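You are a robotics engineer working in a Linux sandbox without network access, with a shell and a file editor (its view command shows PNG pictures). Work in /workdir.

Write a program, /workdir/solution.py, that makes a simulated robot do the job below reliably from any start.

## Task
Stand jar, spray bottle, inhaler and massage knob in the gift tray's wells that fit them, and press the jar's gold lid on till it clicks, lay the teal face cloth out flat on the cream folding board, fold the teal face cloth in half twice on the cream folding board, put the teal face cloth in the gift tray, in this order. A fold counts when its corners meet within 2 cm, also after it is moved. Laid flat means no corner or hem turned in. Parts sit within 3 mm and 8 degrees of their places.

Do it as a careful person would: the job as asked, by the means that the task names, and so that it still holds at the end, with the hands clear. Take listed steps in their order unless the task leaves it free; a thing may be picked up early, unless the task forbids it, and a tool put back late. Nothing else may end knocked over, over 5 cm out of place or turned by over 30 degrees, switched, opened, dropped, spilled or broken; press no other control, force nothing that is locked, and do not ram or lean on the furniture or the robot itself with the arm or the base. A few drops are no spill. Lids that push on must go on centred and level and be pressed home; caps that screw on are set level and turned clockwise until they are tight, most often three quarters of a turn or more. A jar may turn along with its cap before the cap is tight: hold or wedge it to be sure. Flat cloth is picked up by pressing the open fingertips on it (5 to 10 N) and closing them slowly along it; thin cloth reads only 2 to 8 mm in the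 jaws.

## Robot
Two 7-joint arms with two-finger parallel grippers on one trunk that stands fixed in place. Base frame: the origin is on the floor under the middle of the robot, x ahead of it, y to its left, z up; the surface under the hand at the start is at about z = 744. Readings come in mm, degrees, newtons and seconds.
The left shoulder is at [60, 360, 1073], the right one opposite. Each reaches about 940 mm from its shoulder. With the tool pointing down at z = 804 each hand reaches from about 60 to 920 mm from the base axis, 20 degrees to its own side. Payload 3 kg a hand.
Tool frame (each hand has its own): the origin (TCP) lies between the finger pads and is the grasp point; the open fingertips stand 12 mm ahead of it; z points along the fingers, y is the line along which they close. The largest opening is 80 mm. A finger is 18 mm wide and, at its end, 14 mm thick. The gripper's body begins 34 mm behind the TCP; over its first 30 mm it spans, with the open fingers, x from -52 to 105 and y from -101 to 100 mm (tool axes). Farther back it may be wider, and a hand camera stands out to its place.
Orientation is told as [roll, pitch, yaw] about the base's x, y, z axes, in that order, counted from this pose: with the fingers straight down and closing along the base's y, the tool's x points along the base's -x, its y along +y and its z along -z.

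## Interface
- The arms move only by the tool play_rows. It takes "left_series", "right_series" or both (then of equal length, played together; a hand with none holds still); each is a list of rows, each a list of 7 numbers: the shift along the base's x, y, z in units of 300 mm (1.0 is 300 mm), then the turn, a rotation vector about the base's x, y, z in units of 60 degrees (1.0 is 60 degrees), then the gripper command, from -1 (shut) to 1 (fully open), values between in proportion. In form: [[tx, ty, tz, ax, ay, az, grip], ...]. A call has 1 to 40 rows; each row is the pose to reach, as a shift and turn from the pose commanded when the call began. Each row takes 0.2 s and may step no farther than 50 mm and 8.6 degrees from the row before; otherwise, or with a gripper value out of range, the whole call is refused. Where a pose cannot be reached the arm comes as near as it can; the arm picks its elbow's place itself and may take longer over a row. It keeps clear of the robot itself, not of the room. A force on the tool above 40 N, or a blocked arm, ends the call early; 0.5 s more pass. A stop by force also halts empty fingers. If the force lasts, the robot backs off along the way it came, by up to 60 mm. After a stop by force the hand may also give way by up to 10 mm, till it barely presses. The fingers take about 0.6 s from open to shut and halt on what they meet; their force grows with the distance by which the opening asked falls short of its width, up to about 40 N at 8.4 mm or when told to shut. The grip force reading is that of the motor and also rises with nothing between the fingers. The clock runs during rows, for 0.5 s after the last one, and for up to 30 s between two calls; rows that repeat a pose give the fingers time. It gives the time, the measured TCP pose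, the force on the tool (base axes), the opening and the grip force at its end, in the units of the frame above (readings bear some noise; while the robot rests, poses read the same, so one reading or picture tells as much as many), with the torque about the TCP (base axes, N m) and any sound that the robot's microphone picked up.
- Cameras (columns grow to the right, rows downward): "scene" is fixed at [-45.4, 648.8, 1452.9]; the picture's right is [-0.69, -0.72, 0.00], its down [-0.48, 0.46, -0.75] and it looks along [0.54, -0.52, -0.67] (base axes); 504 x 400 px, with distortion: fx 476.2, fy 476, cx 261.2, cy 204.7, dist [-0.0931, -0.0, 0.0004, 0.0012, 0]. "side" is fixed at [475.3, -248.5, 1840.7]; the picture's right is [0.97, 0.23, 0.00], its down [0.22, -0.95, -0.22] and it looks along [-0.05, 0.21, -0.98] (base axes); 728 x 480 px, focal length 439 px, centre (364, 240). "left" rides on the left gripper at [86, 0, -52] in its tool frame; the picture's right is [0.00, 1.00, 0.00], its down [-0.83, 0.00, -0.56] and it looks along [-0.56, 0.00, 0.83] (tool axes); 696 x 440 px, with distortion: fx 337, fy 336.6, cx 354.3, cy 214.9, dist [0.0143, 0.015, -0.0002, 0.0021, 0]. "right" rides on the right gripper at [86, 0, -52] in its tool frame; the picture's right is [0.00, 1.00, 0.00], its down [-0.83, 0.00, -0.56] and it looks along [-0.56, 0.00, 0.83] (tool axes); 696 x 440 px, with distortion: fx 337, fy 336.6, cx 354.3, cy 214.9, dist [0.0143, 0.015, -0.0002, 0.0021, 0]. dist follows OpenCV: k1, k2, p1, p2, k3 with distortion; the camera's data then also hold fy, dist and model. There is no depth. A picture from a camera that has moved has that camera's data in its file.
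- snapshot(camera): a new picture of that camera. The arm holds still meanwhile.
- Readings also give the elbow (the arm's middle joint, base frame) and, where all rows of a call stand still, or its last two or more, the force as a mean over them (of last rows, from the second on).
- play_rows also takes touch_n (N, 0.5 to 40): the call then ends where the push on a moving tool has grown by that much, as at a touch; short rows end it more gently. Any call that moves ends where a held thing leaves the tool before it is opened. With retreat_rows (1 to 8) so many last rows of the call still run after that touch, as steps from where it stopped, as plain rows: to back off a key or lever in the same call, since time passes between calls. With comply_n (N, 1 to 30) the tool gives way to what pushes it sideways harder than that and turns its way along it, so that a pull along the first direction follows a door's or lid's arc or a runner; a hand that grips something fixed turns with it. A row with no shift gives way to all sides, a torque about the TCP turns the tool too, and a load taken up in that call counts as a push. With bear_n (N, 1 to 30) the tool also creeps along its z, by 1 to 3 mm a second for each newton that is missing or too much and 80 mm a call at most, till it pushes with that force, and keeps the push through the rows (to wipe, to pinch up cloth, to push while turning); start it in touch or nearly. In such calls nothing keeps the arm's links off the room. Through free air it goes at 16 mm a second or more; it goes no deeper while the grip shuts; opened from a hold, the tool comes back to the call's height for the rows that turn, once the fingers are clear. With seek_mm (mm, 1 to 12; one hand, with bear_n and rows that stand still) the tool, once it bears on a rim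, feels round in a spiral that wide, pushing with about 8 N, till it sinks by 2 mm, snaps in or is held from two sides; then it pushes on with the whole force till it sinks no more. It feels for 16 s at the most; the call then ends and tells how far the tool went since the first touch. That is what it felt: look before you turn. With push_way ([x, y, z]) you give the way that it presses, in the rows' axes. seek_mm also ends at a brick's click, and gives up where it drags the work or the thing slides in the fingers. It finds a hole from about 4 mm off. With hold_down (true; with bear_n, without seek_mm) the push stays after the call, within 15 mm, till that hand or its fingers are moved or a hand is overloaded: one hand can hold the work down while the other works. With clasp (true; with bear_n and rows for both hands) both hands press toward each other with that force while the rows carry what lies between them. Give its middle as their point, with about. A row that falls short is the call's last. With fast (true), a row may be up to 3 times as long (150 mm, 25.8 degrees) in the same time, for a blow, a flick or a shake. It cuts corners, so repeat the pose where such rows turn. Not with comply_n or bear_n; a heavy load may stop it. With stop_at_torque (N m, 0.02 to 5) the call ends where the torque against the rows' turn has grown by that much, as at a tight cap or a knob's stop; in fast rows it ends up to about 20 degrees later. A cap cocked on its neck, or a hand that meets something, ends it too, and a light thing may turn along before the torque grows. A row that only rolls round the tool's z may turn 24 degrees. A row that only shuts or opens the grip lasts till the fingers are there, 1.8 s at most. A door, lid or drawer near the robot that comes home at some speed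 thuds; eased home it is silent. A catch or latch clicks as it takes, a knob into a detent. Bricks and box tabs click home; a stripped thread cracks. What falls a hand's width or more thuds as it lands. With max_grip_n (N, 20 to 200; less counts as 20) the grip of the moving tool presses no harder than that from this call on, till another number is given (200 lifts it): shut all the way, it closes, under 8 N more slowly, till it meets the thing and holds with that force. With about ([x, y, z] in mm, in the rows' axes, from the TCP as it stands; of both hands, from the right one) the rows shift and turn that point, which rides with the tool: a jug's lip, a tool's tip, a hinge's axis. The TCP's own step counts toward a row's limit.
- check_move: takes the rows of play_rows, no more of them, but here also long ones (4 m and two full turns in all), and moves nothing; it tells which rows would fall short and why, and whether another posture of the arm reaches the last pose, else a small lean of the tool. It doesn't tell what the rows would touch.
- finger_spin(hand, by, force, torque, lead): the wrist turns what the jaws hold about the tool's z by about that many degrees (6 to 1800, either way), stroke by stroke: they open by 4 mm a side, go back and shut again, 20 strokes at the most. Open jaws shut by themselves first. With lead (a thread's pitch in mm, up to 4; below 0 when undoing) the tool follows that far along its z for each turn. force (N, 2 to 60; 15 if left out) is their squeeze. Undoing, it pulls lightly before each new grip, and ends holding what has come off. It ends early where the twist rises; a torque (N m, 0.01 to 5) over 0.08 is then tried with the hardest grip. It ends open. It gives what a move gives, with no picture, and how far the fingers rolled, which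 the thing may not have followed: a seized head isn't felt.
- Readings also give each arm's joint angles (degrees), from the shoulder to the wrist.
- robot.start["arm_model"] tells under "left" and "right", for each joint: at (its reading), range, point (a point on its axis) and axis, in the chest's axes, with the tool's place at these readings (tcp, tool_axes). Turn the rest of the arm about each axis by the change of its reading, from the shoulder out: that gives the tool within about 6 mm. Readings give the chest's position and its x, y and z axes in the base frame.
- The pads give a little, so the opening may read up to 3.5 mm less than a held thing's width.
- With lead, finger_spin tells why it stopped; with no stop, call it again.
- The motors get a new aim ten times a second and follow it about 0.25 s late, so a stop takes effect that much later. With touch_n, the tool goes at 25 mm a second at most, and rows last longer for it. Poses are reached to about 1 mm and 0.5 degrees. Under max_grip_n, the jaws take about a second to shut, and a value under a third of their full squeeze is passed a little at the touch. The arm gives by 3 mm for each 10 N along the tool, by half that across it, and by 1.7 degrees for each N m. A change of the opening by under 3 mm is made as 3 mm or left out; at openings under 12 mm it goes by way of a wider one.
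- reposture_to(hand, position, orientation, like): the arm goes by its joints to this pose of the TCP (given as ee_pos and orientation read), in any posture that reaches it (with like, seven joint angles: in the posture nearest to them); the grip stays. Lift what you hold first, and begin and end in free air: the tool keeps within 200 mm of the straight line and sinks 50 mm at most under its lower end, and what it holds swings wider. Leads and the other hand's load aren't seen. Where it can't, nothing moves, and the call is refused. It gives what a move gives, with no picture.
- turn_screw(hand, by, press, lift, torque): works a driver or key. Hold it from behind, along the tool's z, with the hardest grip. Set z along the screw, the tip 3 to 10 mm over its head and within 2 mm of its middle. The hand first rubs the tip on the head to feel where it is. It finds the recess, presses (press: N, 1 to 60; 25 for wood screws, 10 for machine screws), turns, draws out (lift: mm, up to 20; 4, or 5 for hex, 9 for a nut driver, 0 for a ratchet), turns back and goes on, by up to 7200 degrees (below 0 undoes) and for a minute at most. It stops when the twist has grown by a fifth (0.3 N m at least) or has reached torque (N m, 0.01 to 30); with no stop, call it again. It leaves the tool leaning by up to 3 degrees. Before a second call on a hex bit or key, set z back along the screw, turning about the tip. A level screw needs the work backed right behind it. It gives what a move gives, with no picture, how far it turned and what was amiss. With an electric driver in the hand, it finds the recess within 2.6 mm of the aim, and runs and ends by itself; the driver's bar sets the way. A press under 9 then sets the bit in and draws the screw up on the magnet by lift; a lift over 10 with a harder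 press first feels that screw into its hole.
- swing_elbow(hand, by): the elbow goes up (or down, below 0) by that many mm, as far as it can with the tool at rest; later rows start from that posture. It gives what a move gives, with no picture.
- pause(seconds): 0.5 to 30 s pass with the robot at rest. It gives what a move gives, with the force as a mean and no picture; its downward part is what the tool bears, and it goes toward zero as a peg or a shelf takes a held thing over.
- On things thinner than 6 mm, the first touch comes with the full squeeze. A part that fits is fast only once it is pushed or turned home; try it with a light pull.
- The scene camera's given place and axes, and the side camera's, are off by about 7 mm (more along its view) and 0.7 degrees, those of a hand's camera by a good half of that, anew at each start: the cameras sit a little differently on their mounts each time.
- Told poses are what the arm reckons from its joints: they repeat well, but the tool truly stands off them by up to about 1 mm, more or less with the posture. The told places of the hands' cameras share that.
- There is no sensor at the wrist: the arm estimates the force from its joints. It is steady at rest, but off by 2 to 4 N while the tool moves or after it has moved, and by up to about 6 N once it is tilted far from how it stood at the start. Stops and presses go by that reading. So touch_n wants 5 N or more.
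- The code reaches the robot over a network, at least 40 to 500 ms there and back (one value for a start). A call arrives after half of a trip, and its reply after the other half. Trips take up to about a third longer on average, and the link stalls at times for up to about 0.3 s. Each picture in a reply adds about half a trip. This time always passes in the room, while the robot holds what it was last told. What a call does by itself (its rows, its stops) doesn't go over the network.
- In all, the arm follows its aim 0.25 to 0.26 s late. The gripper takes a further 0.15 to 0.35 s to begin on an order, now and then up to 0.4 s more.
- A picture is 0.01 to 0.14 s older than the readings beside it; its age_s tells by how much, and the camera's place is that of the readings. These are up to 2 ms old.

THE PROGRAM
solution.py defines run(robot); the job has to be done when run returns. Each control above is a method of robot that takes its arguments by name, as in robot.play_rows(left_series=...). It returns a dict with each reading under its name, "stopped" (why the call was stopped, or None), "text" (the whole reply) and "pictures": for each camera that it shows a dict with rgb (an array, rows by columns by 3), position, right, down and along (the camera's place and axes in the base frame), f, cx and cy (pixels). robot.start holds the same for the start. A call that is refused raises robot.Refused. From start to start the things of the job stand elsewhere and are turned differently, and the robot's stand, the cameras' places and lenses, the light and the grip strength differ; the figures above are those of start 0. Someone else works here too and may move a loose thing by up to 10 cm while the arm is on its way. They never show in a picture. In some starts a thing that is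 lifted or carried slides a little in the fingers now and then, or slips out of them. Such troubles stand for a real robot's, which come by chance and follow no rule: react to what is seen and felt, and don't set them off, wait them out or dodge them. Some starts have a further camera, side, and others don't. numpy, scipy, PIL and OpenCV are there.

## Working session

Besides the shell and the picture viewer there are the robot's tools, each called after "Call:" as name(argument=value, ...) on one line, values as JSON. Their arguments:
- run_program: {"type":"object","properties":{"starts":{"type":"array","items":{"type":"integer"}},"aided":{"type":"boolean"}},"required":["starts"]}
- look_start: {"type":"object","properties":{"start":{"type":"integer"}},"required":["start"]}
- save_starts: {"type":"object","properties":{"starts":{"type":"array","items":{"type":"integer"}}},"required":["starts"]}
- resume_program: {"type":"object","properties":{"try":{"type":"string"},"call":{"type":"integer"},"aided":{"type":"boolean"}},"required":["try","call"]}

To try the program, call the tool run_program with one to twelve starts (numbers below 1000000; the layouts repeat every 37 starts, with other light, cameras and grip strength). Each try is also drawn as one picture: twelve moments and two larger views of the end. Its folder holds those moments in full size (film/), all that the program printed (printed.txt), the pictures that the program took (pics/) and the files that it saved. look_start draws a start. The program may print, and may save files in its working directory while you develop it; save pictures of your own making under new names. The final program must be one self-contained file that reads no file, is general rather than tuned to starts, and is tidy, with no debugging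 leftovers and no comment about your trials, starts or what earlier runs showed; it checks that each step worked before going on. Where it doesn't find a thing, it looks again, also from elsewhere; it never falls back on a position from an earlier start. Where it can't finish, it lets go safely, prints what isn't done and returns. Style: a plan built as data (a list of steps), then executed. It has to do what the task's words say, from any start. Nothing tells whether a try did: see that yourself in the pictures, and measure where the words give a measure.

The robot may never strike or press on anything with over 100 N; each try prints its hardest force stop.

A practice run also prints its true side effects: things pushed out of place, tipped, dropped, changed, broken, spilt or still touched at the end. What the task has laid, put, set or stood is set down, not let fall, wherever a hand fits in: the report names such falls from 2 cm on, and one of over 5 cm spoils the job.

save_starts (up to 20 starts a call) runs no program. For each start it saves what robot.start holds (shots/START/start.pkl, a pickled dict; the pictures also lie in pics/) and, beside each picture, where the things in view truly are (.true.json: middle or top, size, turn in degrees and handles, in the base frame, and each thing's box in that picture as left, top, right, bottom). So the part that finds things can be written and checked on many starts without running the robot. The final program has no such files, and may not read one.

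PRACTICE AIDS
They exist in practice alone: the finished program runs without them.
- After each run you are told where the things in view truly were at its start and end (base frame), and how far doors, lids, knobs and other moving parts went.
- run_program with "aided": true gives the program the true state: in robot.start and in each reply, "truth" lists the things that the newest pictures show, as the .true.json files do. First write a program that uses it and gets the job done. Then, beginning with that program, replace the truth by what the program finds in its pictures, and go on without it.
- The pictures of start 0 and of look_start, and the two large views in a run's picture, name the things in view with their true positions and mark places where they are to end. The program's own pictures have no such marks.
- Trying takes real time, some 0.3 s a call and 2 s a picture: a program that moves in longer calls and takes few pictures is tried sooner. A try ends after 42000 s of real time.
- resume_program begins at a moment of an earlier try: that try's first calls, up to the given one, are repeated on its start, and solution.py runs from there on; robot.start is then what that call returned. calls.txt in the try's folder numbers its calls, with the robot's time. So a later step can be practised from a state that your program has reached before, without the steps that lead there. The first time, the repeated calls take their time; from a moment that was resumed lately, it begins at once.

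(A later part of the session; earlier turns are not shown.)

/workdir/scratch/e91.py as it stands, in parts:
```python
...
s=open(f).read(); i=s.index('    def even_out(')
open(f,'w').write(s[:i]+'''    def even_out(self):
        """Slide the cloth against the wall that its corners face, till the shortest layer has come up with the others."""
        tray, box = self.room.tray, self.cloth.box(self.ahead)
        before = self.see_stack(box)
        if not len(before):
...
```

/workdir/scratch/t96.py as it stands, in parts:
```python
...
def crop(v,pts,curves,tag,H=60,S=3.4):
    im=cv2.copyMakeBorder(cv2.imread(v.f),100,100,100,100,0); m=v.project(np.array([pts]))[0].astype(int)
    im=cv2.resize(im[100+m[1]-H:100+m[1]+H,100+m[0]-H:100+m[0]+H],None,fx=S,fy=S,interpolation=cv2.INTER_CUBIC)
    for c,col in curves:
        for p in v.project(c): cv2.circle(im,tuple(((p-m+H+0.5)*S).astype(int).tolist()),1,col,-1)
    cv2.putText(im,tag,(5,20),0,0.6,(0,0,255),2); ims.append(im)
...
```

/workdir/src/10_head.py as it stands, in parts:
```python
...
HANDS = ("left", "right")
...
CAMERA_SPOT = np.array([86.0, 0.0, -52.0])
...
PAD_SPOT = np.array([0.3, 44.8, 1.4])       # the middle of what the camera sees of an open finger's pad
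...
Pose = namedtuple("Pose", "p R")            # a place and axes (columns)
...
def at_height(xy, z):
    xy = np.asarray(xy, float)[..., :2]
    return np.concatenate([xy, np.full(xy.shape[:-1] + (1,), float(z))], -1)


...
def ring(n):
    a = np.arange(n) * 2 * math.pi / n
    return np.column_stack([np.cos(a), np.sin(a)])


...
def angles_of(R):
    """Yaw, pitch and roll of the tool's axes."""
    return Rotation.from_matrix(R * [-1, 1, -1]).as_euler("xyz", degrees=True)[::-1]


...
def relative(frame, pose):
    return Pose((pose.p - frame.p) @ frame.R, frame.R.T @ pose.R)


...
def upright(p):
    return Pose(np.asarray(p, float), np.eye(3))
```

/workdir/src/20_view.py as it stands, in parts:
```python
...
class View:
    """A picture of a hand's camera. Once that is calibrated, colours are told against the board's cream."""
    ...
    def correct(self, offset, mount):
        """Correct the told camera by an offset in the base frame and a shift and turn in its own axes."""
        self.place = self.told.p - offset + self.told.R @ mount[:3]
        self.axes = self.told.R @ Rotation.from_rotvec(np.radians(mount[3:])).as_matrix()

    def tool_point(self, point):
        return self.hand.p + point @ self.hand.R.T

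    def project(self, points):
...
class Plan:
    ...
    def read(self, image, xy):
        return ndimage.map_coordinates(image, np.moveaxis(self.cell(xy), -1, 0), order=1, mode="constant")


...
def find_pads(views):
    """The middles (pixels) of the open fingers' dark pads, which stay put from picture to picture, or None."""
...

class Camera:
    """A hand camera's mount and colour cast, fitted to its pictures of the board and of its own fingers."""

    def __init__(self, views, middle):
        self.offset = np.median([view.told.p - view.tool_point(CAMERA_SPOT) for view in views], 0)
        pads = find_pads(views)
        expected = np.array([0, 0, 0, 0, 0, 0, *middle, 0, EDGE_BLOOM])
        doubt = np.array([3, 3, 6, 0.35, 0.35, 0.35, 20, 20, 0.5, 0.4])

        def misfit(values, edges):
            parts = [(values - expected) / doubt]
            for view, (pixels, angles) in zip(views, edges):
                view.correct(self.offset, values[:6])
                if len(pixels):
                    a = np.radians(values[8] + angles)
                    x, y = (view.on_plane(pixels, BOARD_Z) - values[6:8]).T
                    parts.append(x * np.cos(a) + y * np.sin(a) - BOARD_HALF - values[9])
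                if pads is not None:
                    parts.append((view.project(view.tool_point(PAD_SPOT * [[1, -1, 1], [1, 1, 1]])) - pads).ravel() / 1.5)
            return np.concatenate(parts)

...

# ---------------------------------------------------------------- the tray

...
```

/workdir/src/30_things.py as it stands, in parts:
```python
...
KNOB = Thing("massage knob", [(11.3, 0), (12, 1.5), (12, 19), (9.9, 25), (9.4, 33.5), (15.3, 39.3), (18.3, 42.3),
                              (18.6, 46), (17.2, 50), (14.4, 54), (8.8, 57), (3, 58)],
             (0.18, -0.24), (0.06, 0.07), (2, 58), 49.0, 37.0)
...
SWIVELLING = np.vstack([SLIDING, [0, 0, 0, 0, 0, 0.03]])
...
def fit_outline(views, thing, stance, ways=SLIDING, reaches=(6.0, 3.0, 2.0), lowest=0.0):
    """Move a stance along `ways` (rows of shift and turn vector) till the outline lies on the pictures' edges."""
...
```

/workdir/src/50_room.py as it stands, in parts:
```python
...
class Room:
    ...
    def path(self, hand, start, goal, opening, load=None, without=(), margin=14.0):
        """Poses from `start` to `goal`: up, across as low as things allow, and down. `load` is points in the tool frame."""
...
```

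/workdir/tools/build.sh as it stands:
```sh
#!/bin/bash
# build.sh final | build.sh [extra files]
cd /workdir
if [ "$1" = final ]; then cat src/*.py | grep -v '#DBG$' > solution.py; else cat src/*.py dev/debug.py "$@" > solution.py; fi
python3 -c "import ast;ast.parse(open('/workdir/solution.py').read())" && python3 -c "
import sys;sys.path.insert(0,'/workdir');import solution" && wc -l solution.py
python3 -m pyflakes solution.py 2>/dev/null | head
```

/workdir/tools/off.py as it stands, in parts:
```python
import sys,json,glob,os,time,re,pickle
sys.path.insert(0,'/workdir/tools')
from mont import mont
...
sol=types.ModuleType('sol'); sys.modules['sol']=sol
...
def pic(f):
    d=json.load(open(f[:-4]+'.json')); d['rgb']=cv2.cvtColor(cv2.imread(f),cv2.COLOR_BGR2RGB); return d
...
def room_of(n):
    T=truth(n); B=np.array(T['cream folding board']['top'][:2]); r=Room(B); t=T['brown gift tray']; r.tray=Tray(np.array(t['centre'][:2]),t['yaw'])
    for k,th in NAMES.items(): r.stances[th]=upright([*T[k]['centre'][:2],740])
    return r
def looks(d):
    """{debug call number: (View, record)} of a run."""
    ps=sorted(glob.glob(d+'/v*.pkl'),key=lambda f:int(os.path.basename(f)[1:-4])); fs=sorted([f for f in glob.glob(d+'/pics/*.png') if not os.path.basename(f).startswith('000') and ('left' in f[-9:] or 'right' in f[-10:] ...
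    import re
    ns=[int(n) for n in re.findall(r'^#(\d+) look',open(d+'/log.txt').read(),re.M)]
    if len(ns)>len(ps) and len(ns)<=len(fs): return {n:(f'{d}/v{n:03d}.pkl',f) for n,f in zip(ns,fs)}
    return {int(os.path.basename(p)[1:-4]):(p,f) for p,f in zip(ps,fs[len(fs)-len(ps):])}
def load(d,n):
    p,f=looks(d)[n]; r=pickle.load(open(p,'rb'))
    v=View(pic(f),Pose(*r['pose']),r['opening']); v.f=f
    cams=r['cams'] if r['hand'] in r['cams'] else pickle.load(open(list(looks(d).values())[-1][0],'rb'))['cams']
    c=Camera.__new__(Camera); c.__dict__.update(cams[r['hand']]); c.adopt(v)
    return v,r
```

View /workdir/scratch/m.png

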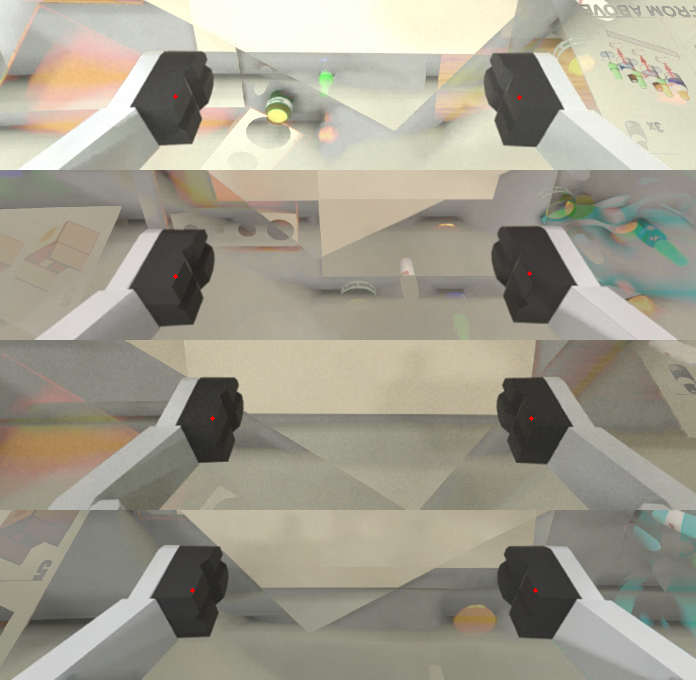

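```bash
cd /workdir; cat > scratch/t98.py <<'EOF'
import sys; sys.path.insert(0,'/workdir/tools')
from off import *
src=open('/workdir/src/20_view.py').read(); cls=src[src.index('class Camera'):src.index('# ---------------------------------------------------------------- the tray')]
def make(rep):
    g=dict(sol.__dict__); s=cls
    for a,b in rep: assert a in s; s=s.replace(a,b)
    exec(s,g); return g['Camera']
A="parts.append((view.project(view.tool_point(PAD_SPOT * [[1, -1, 1], [1, 1, 1]])) - pads).ravel() / 1.5)"
V={'now':make([]),'x8':make([(A,"parts+=8*[(view.project(view.tool_point(PAD_SPOT * [[1, -1, 1], [1, 1, 1]])) - pads).ravel() / 1.5]")])}
R={k:[] for k in V}; N=[]
for d in sorted(glob.glob('/workdir/runs/04[134]_*')):
    LK=looks(d); ns=sorted(LK)[:8]; recs={n:pickle.load(open(LK[n][0],'rb')) for n in ns}
    B=next(np.array(t['top'][:2]) for r in recs.values() for t in r['truth'] or [] if t['name']=='cream folding board'); B=np.array([round((B[0]-22)/50)*50+22,round((B[1]-25)/50)*50+25.])
    for h in HANDS:
        raw=[View(pic(LK[n][1]),Pose(*r['pose']),r['opening']) for n,r in recs.items() if r['hand']==h and h not in r['cams']]
        p=find_pads(raw); N.append(d[14:17]+'.'+d.split('start')[1]+h[0])
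        for k,C in V.items():
            c=C(raw,B+(3,-3)); v=raw[1]; v.correct(c.offset,c.mount)
            e=v.project(v.tool_point(PAD_SPOT*[[1,-1,1],[1,1,1]]))-p
            R[k].append([*e.mean(0),e[1,0]-e[0,0],*(c.board-B),c.fits,*c.mount])
for k in V:
    r=np.array(R[k]); print(k,'pad px (u,v,spacing) board err fits mount: mean',r.mean(0),'sd',r.std(0))
a,b=np.array(R['now']),np.array(R['x8'])
for i in np.argsort(-np.abs(a[:,:2]).max(1))[:6]: print(N[i],a[i].round(1),b[i].round(1))
EOF
python3 scratch/t98.py
```

```text
now pad px (u,v,spacing) board err fits mount: mean [-0.14 -0.38  0.05  0.45 -0.03  1.    0.2   0.65 -0.46 -0.08 -0.03 -0.  ] sd [0.94 1.04 1.54 0.93 0.7  0.   2.24 2.5  5.23 0.23 0.21 0.23]
x8 pad px (u,v,spacing) board err fits mount: mean [ 0.04 -0.24 -0.19  0.43 -0.07  1.    0.16  0.57 -0.53 -0.09 -0.04  0.  ] sd [0.72 0.92 0.84 0.91 0.63 0.   2.3  2.44 5.26 0.24 0.21 0.22]
043.93l [ 0.  -4.3  0.8  2.9  0.3  1.   2.3  5.7  1.3 -0.4 -0.1 -0.3] [ 0.2 -3.2 -0.4  2.9  0.4  1.   2.2  5.2  1.  -0.4 -0.1 -0.3]
041.59r [-3.4 -0.7  0.2 -0.   1.6  1.  -2.9  5.3 -4.4  0.  -0.2  0.1] [-2.9 -0.5 -0.8  0.   1.4  1.  -3.   5.  -4.7 -0.  -0.2  0.1]
044.131r [-2.6 -3.   5.1  3.7  0.5  1.  -2.   6.2  5.  -0.3 -0.  -0.4] [-0.3 -0.7  0.5  3.5 -0.3  1.  -2.3  5.   3.9 -0.4 -0.1 -0.1]
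041.63r [ 1.3  2.3  2.1 -0.4  1.4  1.   1.9  2.9  8.1 -0.1 -0.  -0.2] [ 1.3  2.3  1.4 -0.4  1.3  1.   2.   2.8  8.  -0.1 -0.1 -0.1]
043.87l [-0.3 -2.2 -1.   1.1  0.1  1.   3.   3.9 -2.8 -0.3 -0.2 -0. ] [ 0.4 -1.7 -0.7  1.   0.1  1.   2.7  3.7 -2.8 -0.3 -0.2 -0. ]
043.79l [-2.1 -1.8 -4.7  1.5 -0.   1.  -2.1  0.2  0.9 -0.7  0.2  0.2] [ 0.7 -1.6 -2.6  1.3 -0.6  1.  -2.8  0.4  1.5 -0.7  0.2  0.2]
```

```bash
cd /workdir; grep -n "^SLIDING" -B1 -A4 src/30_things.py | cut -d- -f2-; grep -n "^def fit_outline" -A34 src/30_things.py | cut -d- -f2-; cat > scratch/t99.py <<'EOF'
exec(open('/workdir/scratch/t96.py').read().split("d='/work")[0])
d='/workdir/runs/044_start131'
for n in (113,115,178):
    v,r=load(d,n); T={t['name']:t for t in r['truth']}; P=v.hand
    st=upright(P.p+(0,0,-49)); f=fit_outline([v],KNOB,st,reaches=(4.,2.)); g=fit_outline([v],KNOB,st,SWIVELLING,reaches=(4.,2.))
    print(n,relative(P,f).p,relative(P,g).p,relative(P,g).R[:,2],T['wooden massage knob'])
    rings=lambda s:np.vstack([s.p+at_height(rr*ring(24),z)@s.R.T for rr,z in ((12,1.5),(9.4,33),(18.6,46))])
    crop(v,P.p+(0,0,-22),[(rings(st),(0,0,255)),(rings(f),(255,255,0))],str(n),120,1.7)
cv2.imwrite('/workdir/scratch/m.png',np.hstack(ims))
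EOF
python3 scratch/t99.py
```

```text
121:SLIDING = np.eye(6)[:2]
SWIVELLING = np.vstack([SLIDING, [0, 0, 0, 0, 0, 0.03]])
TUMBLING = np.diag([1, 1, 1, 0.03, 0.03, 0.03])


126:def fit_outline(views, thing, stance, ways=SLIDING, reaches=(6.0, 3.0, 2.0), lowest=0.0):
    """Move a stance along `ways` (rows of shift and turn vector) till the outline lies on the pictures' edges."""
    for reach in reaches:
        outlines = [(view, *thing.outline(view, stance, lowest)) for view in views]
        found = [(points, normals, *colour_edges(view, points, normals, reach))
                 for view, points, normals in outlines if len(points) > 20]
        if not found:
            break
        points, normals, offsets, sharp = map(np.concatenate, zip(*found))
        middle = thing.middle(stance)
        effect = np.hstack([normals, np.cross(points - middle, normals)]) @ ways.T
        amount = np.zeros(len(ways))
        for tolerance in (reach, reach / 2, reach / 4, reach / 5):
            weight = np.minimum(sharp / 0.06, 1) / (1 + ((offsets - effect @ amount) / tolerance) ** 2) ** 2
            amount = np.linalg.solve((effect.T * weight) @ effect + 0.5 * np.eye(len(ways)), (effect.T * weight) @ offsets)
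        move = amount @ ways
        swing = Rotation.from_rotvec(move[3:]).as_matrix()
        stance = Pose(middle + move[:3] + swing @ (stance.p - middle), swing @ stance.R)
    return stance


def grain_along(view, points, normals):
    """The grain that a picture has where it shows this outline."""
    u, v = (view.project(points + 0.5 * normals) - view.project(points)).T
    return np.column_stack([u * u - v * v, 2 * u * v]) / (u * u + v * v + 1e-9)[:, None]


def edge_match(view, thing, stance, lowest=0.0):
    """How much of the thing's outline lies along edges of the picture."""
    points, normals = thing.outline(view, stance, lowest)
    if len(points) < 20:
        return 0.0
    nearby = points[:, None] + normals[:, None] * view.pixel_size(stance.p) * [[-1], [0], [1]]
    grain, seen = view.sample(nearby, view.grain)
    hits = (grain * grain_along(view, points, normals)[:, None]).sum(-1).max(1) > 0.4
113 [-0.24 -1.08 49.  ] [-0.24 -1.08 49.  ] [ 0. -0. -1.] {'name': 'wooden massage knob', 'centre': [495.0, 26.0, 773.0], 'size': [37.0, 37.0, 58.0], 'yaw': -151.0, 'tilt': 1, 'foot_top_z': [744.0, 803.0]}
115 [ 0.4   3.49 49.01] [ 0.4   3.49 49.01] [ 0.  0. -1.] {'name': 'wooden massage knob', 'centre': [661.0, -383.0, 844.0], 'size': [37.0, 37.0, 58.0], 'yaw': 119.0, 'tilt': 1, 'foot_top_z': [814.0, 873.0]}
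178 [ 0.57 -1.39 49.  ] [ 0.57 -1.39 49.  ] [ 0.  0. -1.] {'name': 'wooden massage knob', 'centre': [496.0, 23.0, 773.0], 'size': [37.0, 37.0, 58.0], 'yaw': -151.0, 'tilt': 0, 'foot_top_z': [744.0, 802.0]}
```

View /workdir/scratch/m.png

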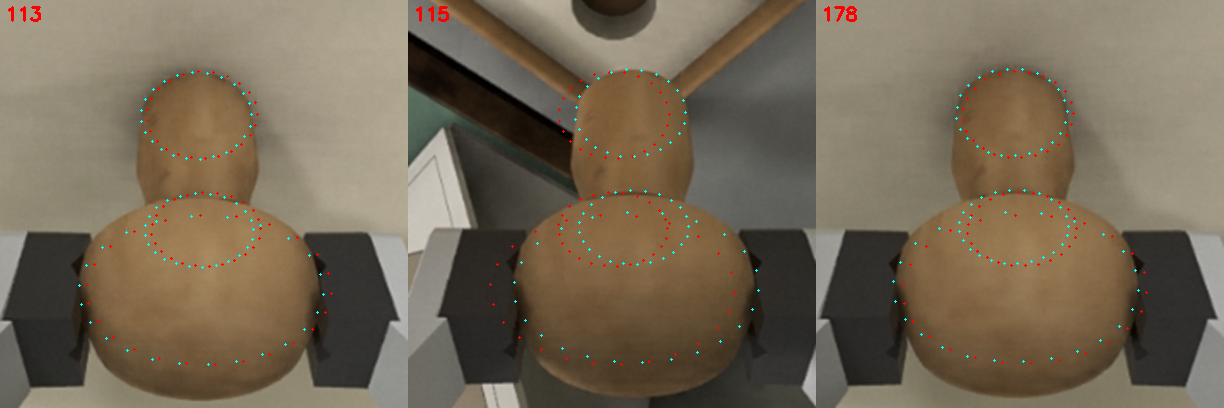

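```bash
cd /workdir; grep -n "^class View" -A32 src/20_view.py | cut -d- -f2-; cat > scratch/t100.py <<'EOF'
import sys; sys.path.insert(0,'/workdir/tools')
from off import *
for d in sorted(glob.glob('/workdir/runs/044_*')):
    LK=looks(d); out=[]
    for h in HANDS:
        A=[];b=[]
        for n,(p,f) in LK.items():
            r=pickle.load(open(p,'rb'))
            if r['hand']!=h: continue
            j=json.load(open(f[:-4]+'.json')); P=Pose(*r['pose']); e=np.array(j['position'])-P.p-P.R@CAMERA_SPOT
            A.append(np.hstack([np.eye(3),P.R])); b.append(e)
            if d.endswith('131') and n in (3,5,7,113,115,118): print(n,angles_of(P.R).round(),e,e@P.R)
        A=np.vstack(A); b=np.hstack(b); x=np.linalg.lstsq(A,b,rcond=None)[0]
        out.append(f'{h[0]} base{x[:3].round(1)} tool{x[3:].round(1)} res{(A@x-b).std():.2f}')
    print(d.split('start')[1],*out)
EOF
python3 scratch/t100.py
```

```text
16:class View:
    """A picture of a hand's camera. Once that is calibrated, colours are told against the board's cream."""

    def __init__(self, picture, hand_pose, opening):
        self.rgb = np.ascontiguousarray(picture["rgb"], np.uint8)
        self.colour = cv2.GaussianBlur(colour_of(self.rgb), (0, 0), 0.7)
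        self.hand = hand_pose
        u, _, vt = np.linalg.svd(np.array([picture[k] for k in ("right", "down", "along")], float).T)
        self.told = Pose(np.array(picture["position"], float), u @ vt)
        self.place, self.axes = self.told
        self.lens = np.array([[picture["f"], 0, picture["cx"]],
                              [0, picture.get("fy", picture["f"]), picture["cy"]], [0, 0, 1.0]])
        self.distortion = np.array(picture.get("dist", [0] * 5), float)
        self.opening = opening
        self.hide_fingers(6.0)

    def correct(self, offset, mount):
        """Correct the told camera by an offset in the base frame and a shift and turn in its own axes."""
        self.place = self.told.p - offset + self.told.R @ mount[:3]
        self.axes = self.told.R @ Rotation.from_rotvec(np.radians(mount[3:])).as_matrix()

    def tool_point(self, point):
        return self.hand.p + point @ self.hand.R.T

    def project(self, points):
        points = np.asarray(points, float)
        c = (points.reshape(-1, 3) - self.place) @ self.axes
        x, y = np.clip(c[:, :2] / np.maximum(c[:, 2:], 0.01), -1.6, 1.6).T
        k1, k2, p1, p2, k3 = self.distortion
        r2 = x * x + y * y
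        gain = 1 + r2 * (k1 + r2 * (k2 + r2 * k3))
        u = x * gain + 2 * p1 * x * y + p2 * (r2 + 2 * x * x)
        v = y * gain + p1 * (r2 + 2 * y * y) + 2 * p2 * x * y
112 l base[-1.3  1.5  0. ] tool[ 0.  -0.1  0.1] res0.25 r base[-0.6  0.3 -0. ] tool[0.4 0.  0.1] res0.22
114 l base[-0.8 -1.9  0.2] tool[0.3 0.1 0.2] res0.23 r base[ 0.1 -0.9  0.1] tool[0.5 0.  0.3] res0.25
118 l base[ 1.2  0.9 -0. ] tool[0.4 0.  0. ] res0.26 r base[ 0.4  0.5 -0.4] tool[ 0.4 -0.  -0.3] res0.24
119 l base[ 0.2 -1.5  0.1] tool[ 0.4 -0.1  0. ] res0.20 r base[ 0.3 -0.7 -0. ] tool[0.4 0.1 0.1] res0.20
121 l base[ 1.3 -0.2 -0.1] tool[ 1.5 -0.1  0.7] res0.27 r base[0.5 0.  0.3] tool[0.  0.  0.9] res0.30
122 l base[-1.9  1.1 -0.1] tool[ 0.4  0.  -0.1] res0.19 r base[-0.9  0.2 -0.3] tool[ 0.5 -0.  -0.2] res0.21
123 l base[ 1.5 -1.   0.1] tool[0.3 0.  0.1] res0.25 r base[ 0.7 -0.4 -0.1] tool[0.3 0.  0. ] res0.29
126 l base[ 0.1  1.3 -0.1] tool[ 0.4  0.1 -0.1] res0.29 r base[-0.1  0.3 -0.1] tool[2.6 0.  1.6] res0.27
127 l base[ 0.8 -1.7  0.3] tool[0.6 0.2 0.3] res0.17 r base[-0.3  0.8 -4. ] tool[ 0.6 -1.5 -3.8] res0.14
3 [ 0. 12.  0.] [-3.55  0.84 -0.39] [3.4  0.85 1.11]
113 [40.  0. -0.] [-2.06 -1.09 -1.5 ] [2.28 0.49 1.5 ]
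115 [-50.   0.   0.] [-1.65  2.11 -1.5 ] [2.68 0.09 1.51]
118 [-50.  -0.  -0.] [-1.97  2.28 -1.2 ] [ 3.02 -0.04  1.19]
131 l base[-1.   1.6 -0.2] tool[ 0.4 -0.1 -0.1] res0.22 r base[-0.6  0.5 -0. ] tool[ 2.3 -0.   1.4] res0.20
132 l base[-1.5 -0.2  0. ] tool[ 0.5 -0.1 -0. ] res0.24 r base[-0.4 -0.5  0.2] tool[0.4 0.1 0.5] res0.24
133 l base[-0.4  1.8 -0.1] tool[ 0.4  0.1 -0.1] res0.26 r base[-0.4  0.7 -0.3] tool[ 0.4  0.  -0.2] res0.24
```

```bash
cd /workdir; grep -n "def look" -A10 src/40_arms.py; grep -n "def pose" -A4 src/40_arms.py; grep -n "offset\b" src/20_view.py | head -20; grep -n "told\b" src/*.py | cut -c1-140; sed -n '/> put_lid_on/,/< press_lid/p' runs/044_start122/log.txt | grep -v look | sed 's/ J\[[^]]*\]//' | grep 'depth\|inhand\|stopped\|snap\|sound\|home\|lid seen' | cut -c1-200
```

```text
100:    def look(self, hand):
101-        view = View(self.robot.snapshot(camera=hand)["pictures"][hand], self.pose(hand), self.width(hand))
102-        return self.cameras[hand].adopt(view) if hand in self.cameras else view
103-
104-    def rows(self, hand, track):
105-        start = self.pose(hand)
106-        return [[*((pose.p - start.p) / 300).tolist(),
107-                 *(Rotation.from_matrix(pose.R @ start.R.T).as_rotvec(degrees=True) / 60).tolist(),
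108-                 float(np.clip(opening / 40 - 1, -1, 1))] for pose, opening in track]
109-
110-    def play(self, tracks, **options):
74:    def pose(self, hand):
75-        roll, pitch, yaw = self.reading[hand + "_orientation"]
76-        return Pose(np.array(self.reading[hand + "_ee_pos"], float), tool(yaw, pitch, roll))
77-
78-    def width(self, hand):
32:    def correct(self, offset, mount):
33:        """Correct the told camera by an offset in the base frame and a shift and turn in its own axes."""
34:        self.place = self.told.p - offset + self.told.R @ mount[:3]
137:    offset = (best + fine) * (offsets[1] - offsets[0]) - reach
139:    clear = (before > 0) & (after > 0) & (inner - outer > least * inner) & (np.abs(offset) < 0.9 * reach)
140:    return view.project(points + outward * offset[:, None]), clear
197:        self.offset = np.median([view.told.p - view.tool_point(CAMERA_SPOT) for view in views], 0)
205:                view.correct(self.offset, values[:6])
225:        view.correct(self.offset, self.mount)
src/20_view.py:17:    """A picture of a hand's camera. Once that is calibrated, colours are told against the board's cream."""
src/20_view.py:24:        self.told = Pose(np.array(picture["position"], float), u @ vt)
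src/20_view.py:25:        self.place, self.axes = self.told
src/20_view.py:33:        """Correct the told camera by an offset in the base frame and a shift and turn in its own axes."""
src/20_view.py:34:        self.place = self.told.p - offset + self.told.R @ mount[:3]
src/20_view.py:35:        self.axes = self.told.R @ Rotation.from_rotvec(np.radians(mount[3:])).as_matrix()
src/20_view.py:197:        self.offset = np.median([view.told.p - view.tool_point(CAMERA_SPOT) for view in views], 0)
inhand gold lid [-0. -0.  0.] 0.0
#122 [188.7 +5s] 1 {'touch_n': 6} R [587.9, -352.3, 801.4] [0.1, 0.1, 49.7] w42.5 g27.3 F[-0.2, 0.6, 0.7] stopped in row 1 (right hand): the force on the tool changed by as much as was asked; the comm
depth [0.2 0.6 9.8]
inhand gold lid [-0.   0.   6.5] -0.0
home gold lid [0.5 0.5 0. ] 0.98 0.95 False
home gold lid [-0.5  0.1  0. ] 1.0 0.95 False
lid seen [0.7 0.8 0. ]
#134 [203.8 +4s] 1 {'touch_n': 8} R [587.6, -354.3, 803.5] [0.0, -0.1, 40.0] w0.0 g21.3 F[-1.2, 0.0, 0.5] stopped in row 1 (right hand): the force on the tool changed by as much as was asked; the comm
```

```bash
cd /workdir && wc -l src/* dev/* && cat tools/build.sh && cat src/10_head.py src/20_view.py
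```

```text
    143 src/10_head.py
    303 src/20_view.py
    291 src/30_things.py
    162 src/35_cloth.py
    163 src/40_arms.py
    267 src/50_room.py
    213 src/60_job.py
    321 src/65_rigid.py
    396 src/70_fold.py
     40 src/90_run.py
      0 dev/__pycache__
    114 dev/base.py
     77 dev/carry.py
     43 dev/clothx.py
     63 dev/cycle.py
     74 dev/debug.py
     18 dev/pat.py
     21 dev/reachx.py
     37 dev/resume.py
     25 dev/sabotage.py
     22 dev/stuck.py
     58 dev/tuck.py
      6 dev/x.py
   2857 totalwc: dev/__pycache__: Is a directory
```

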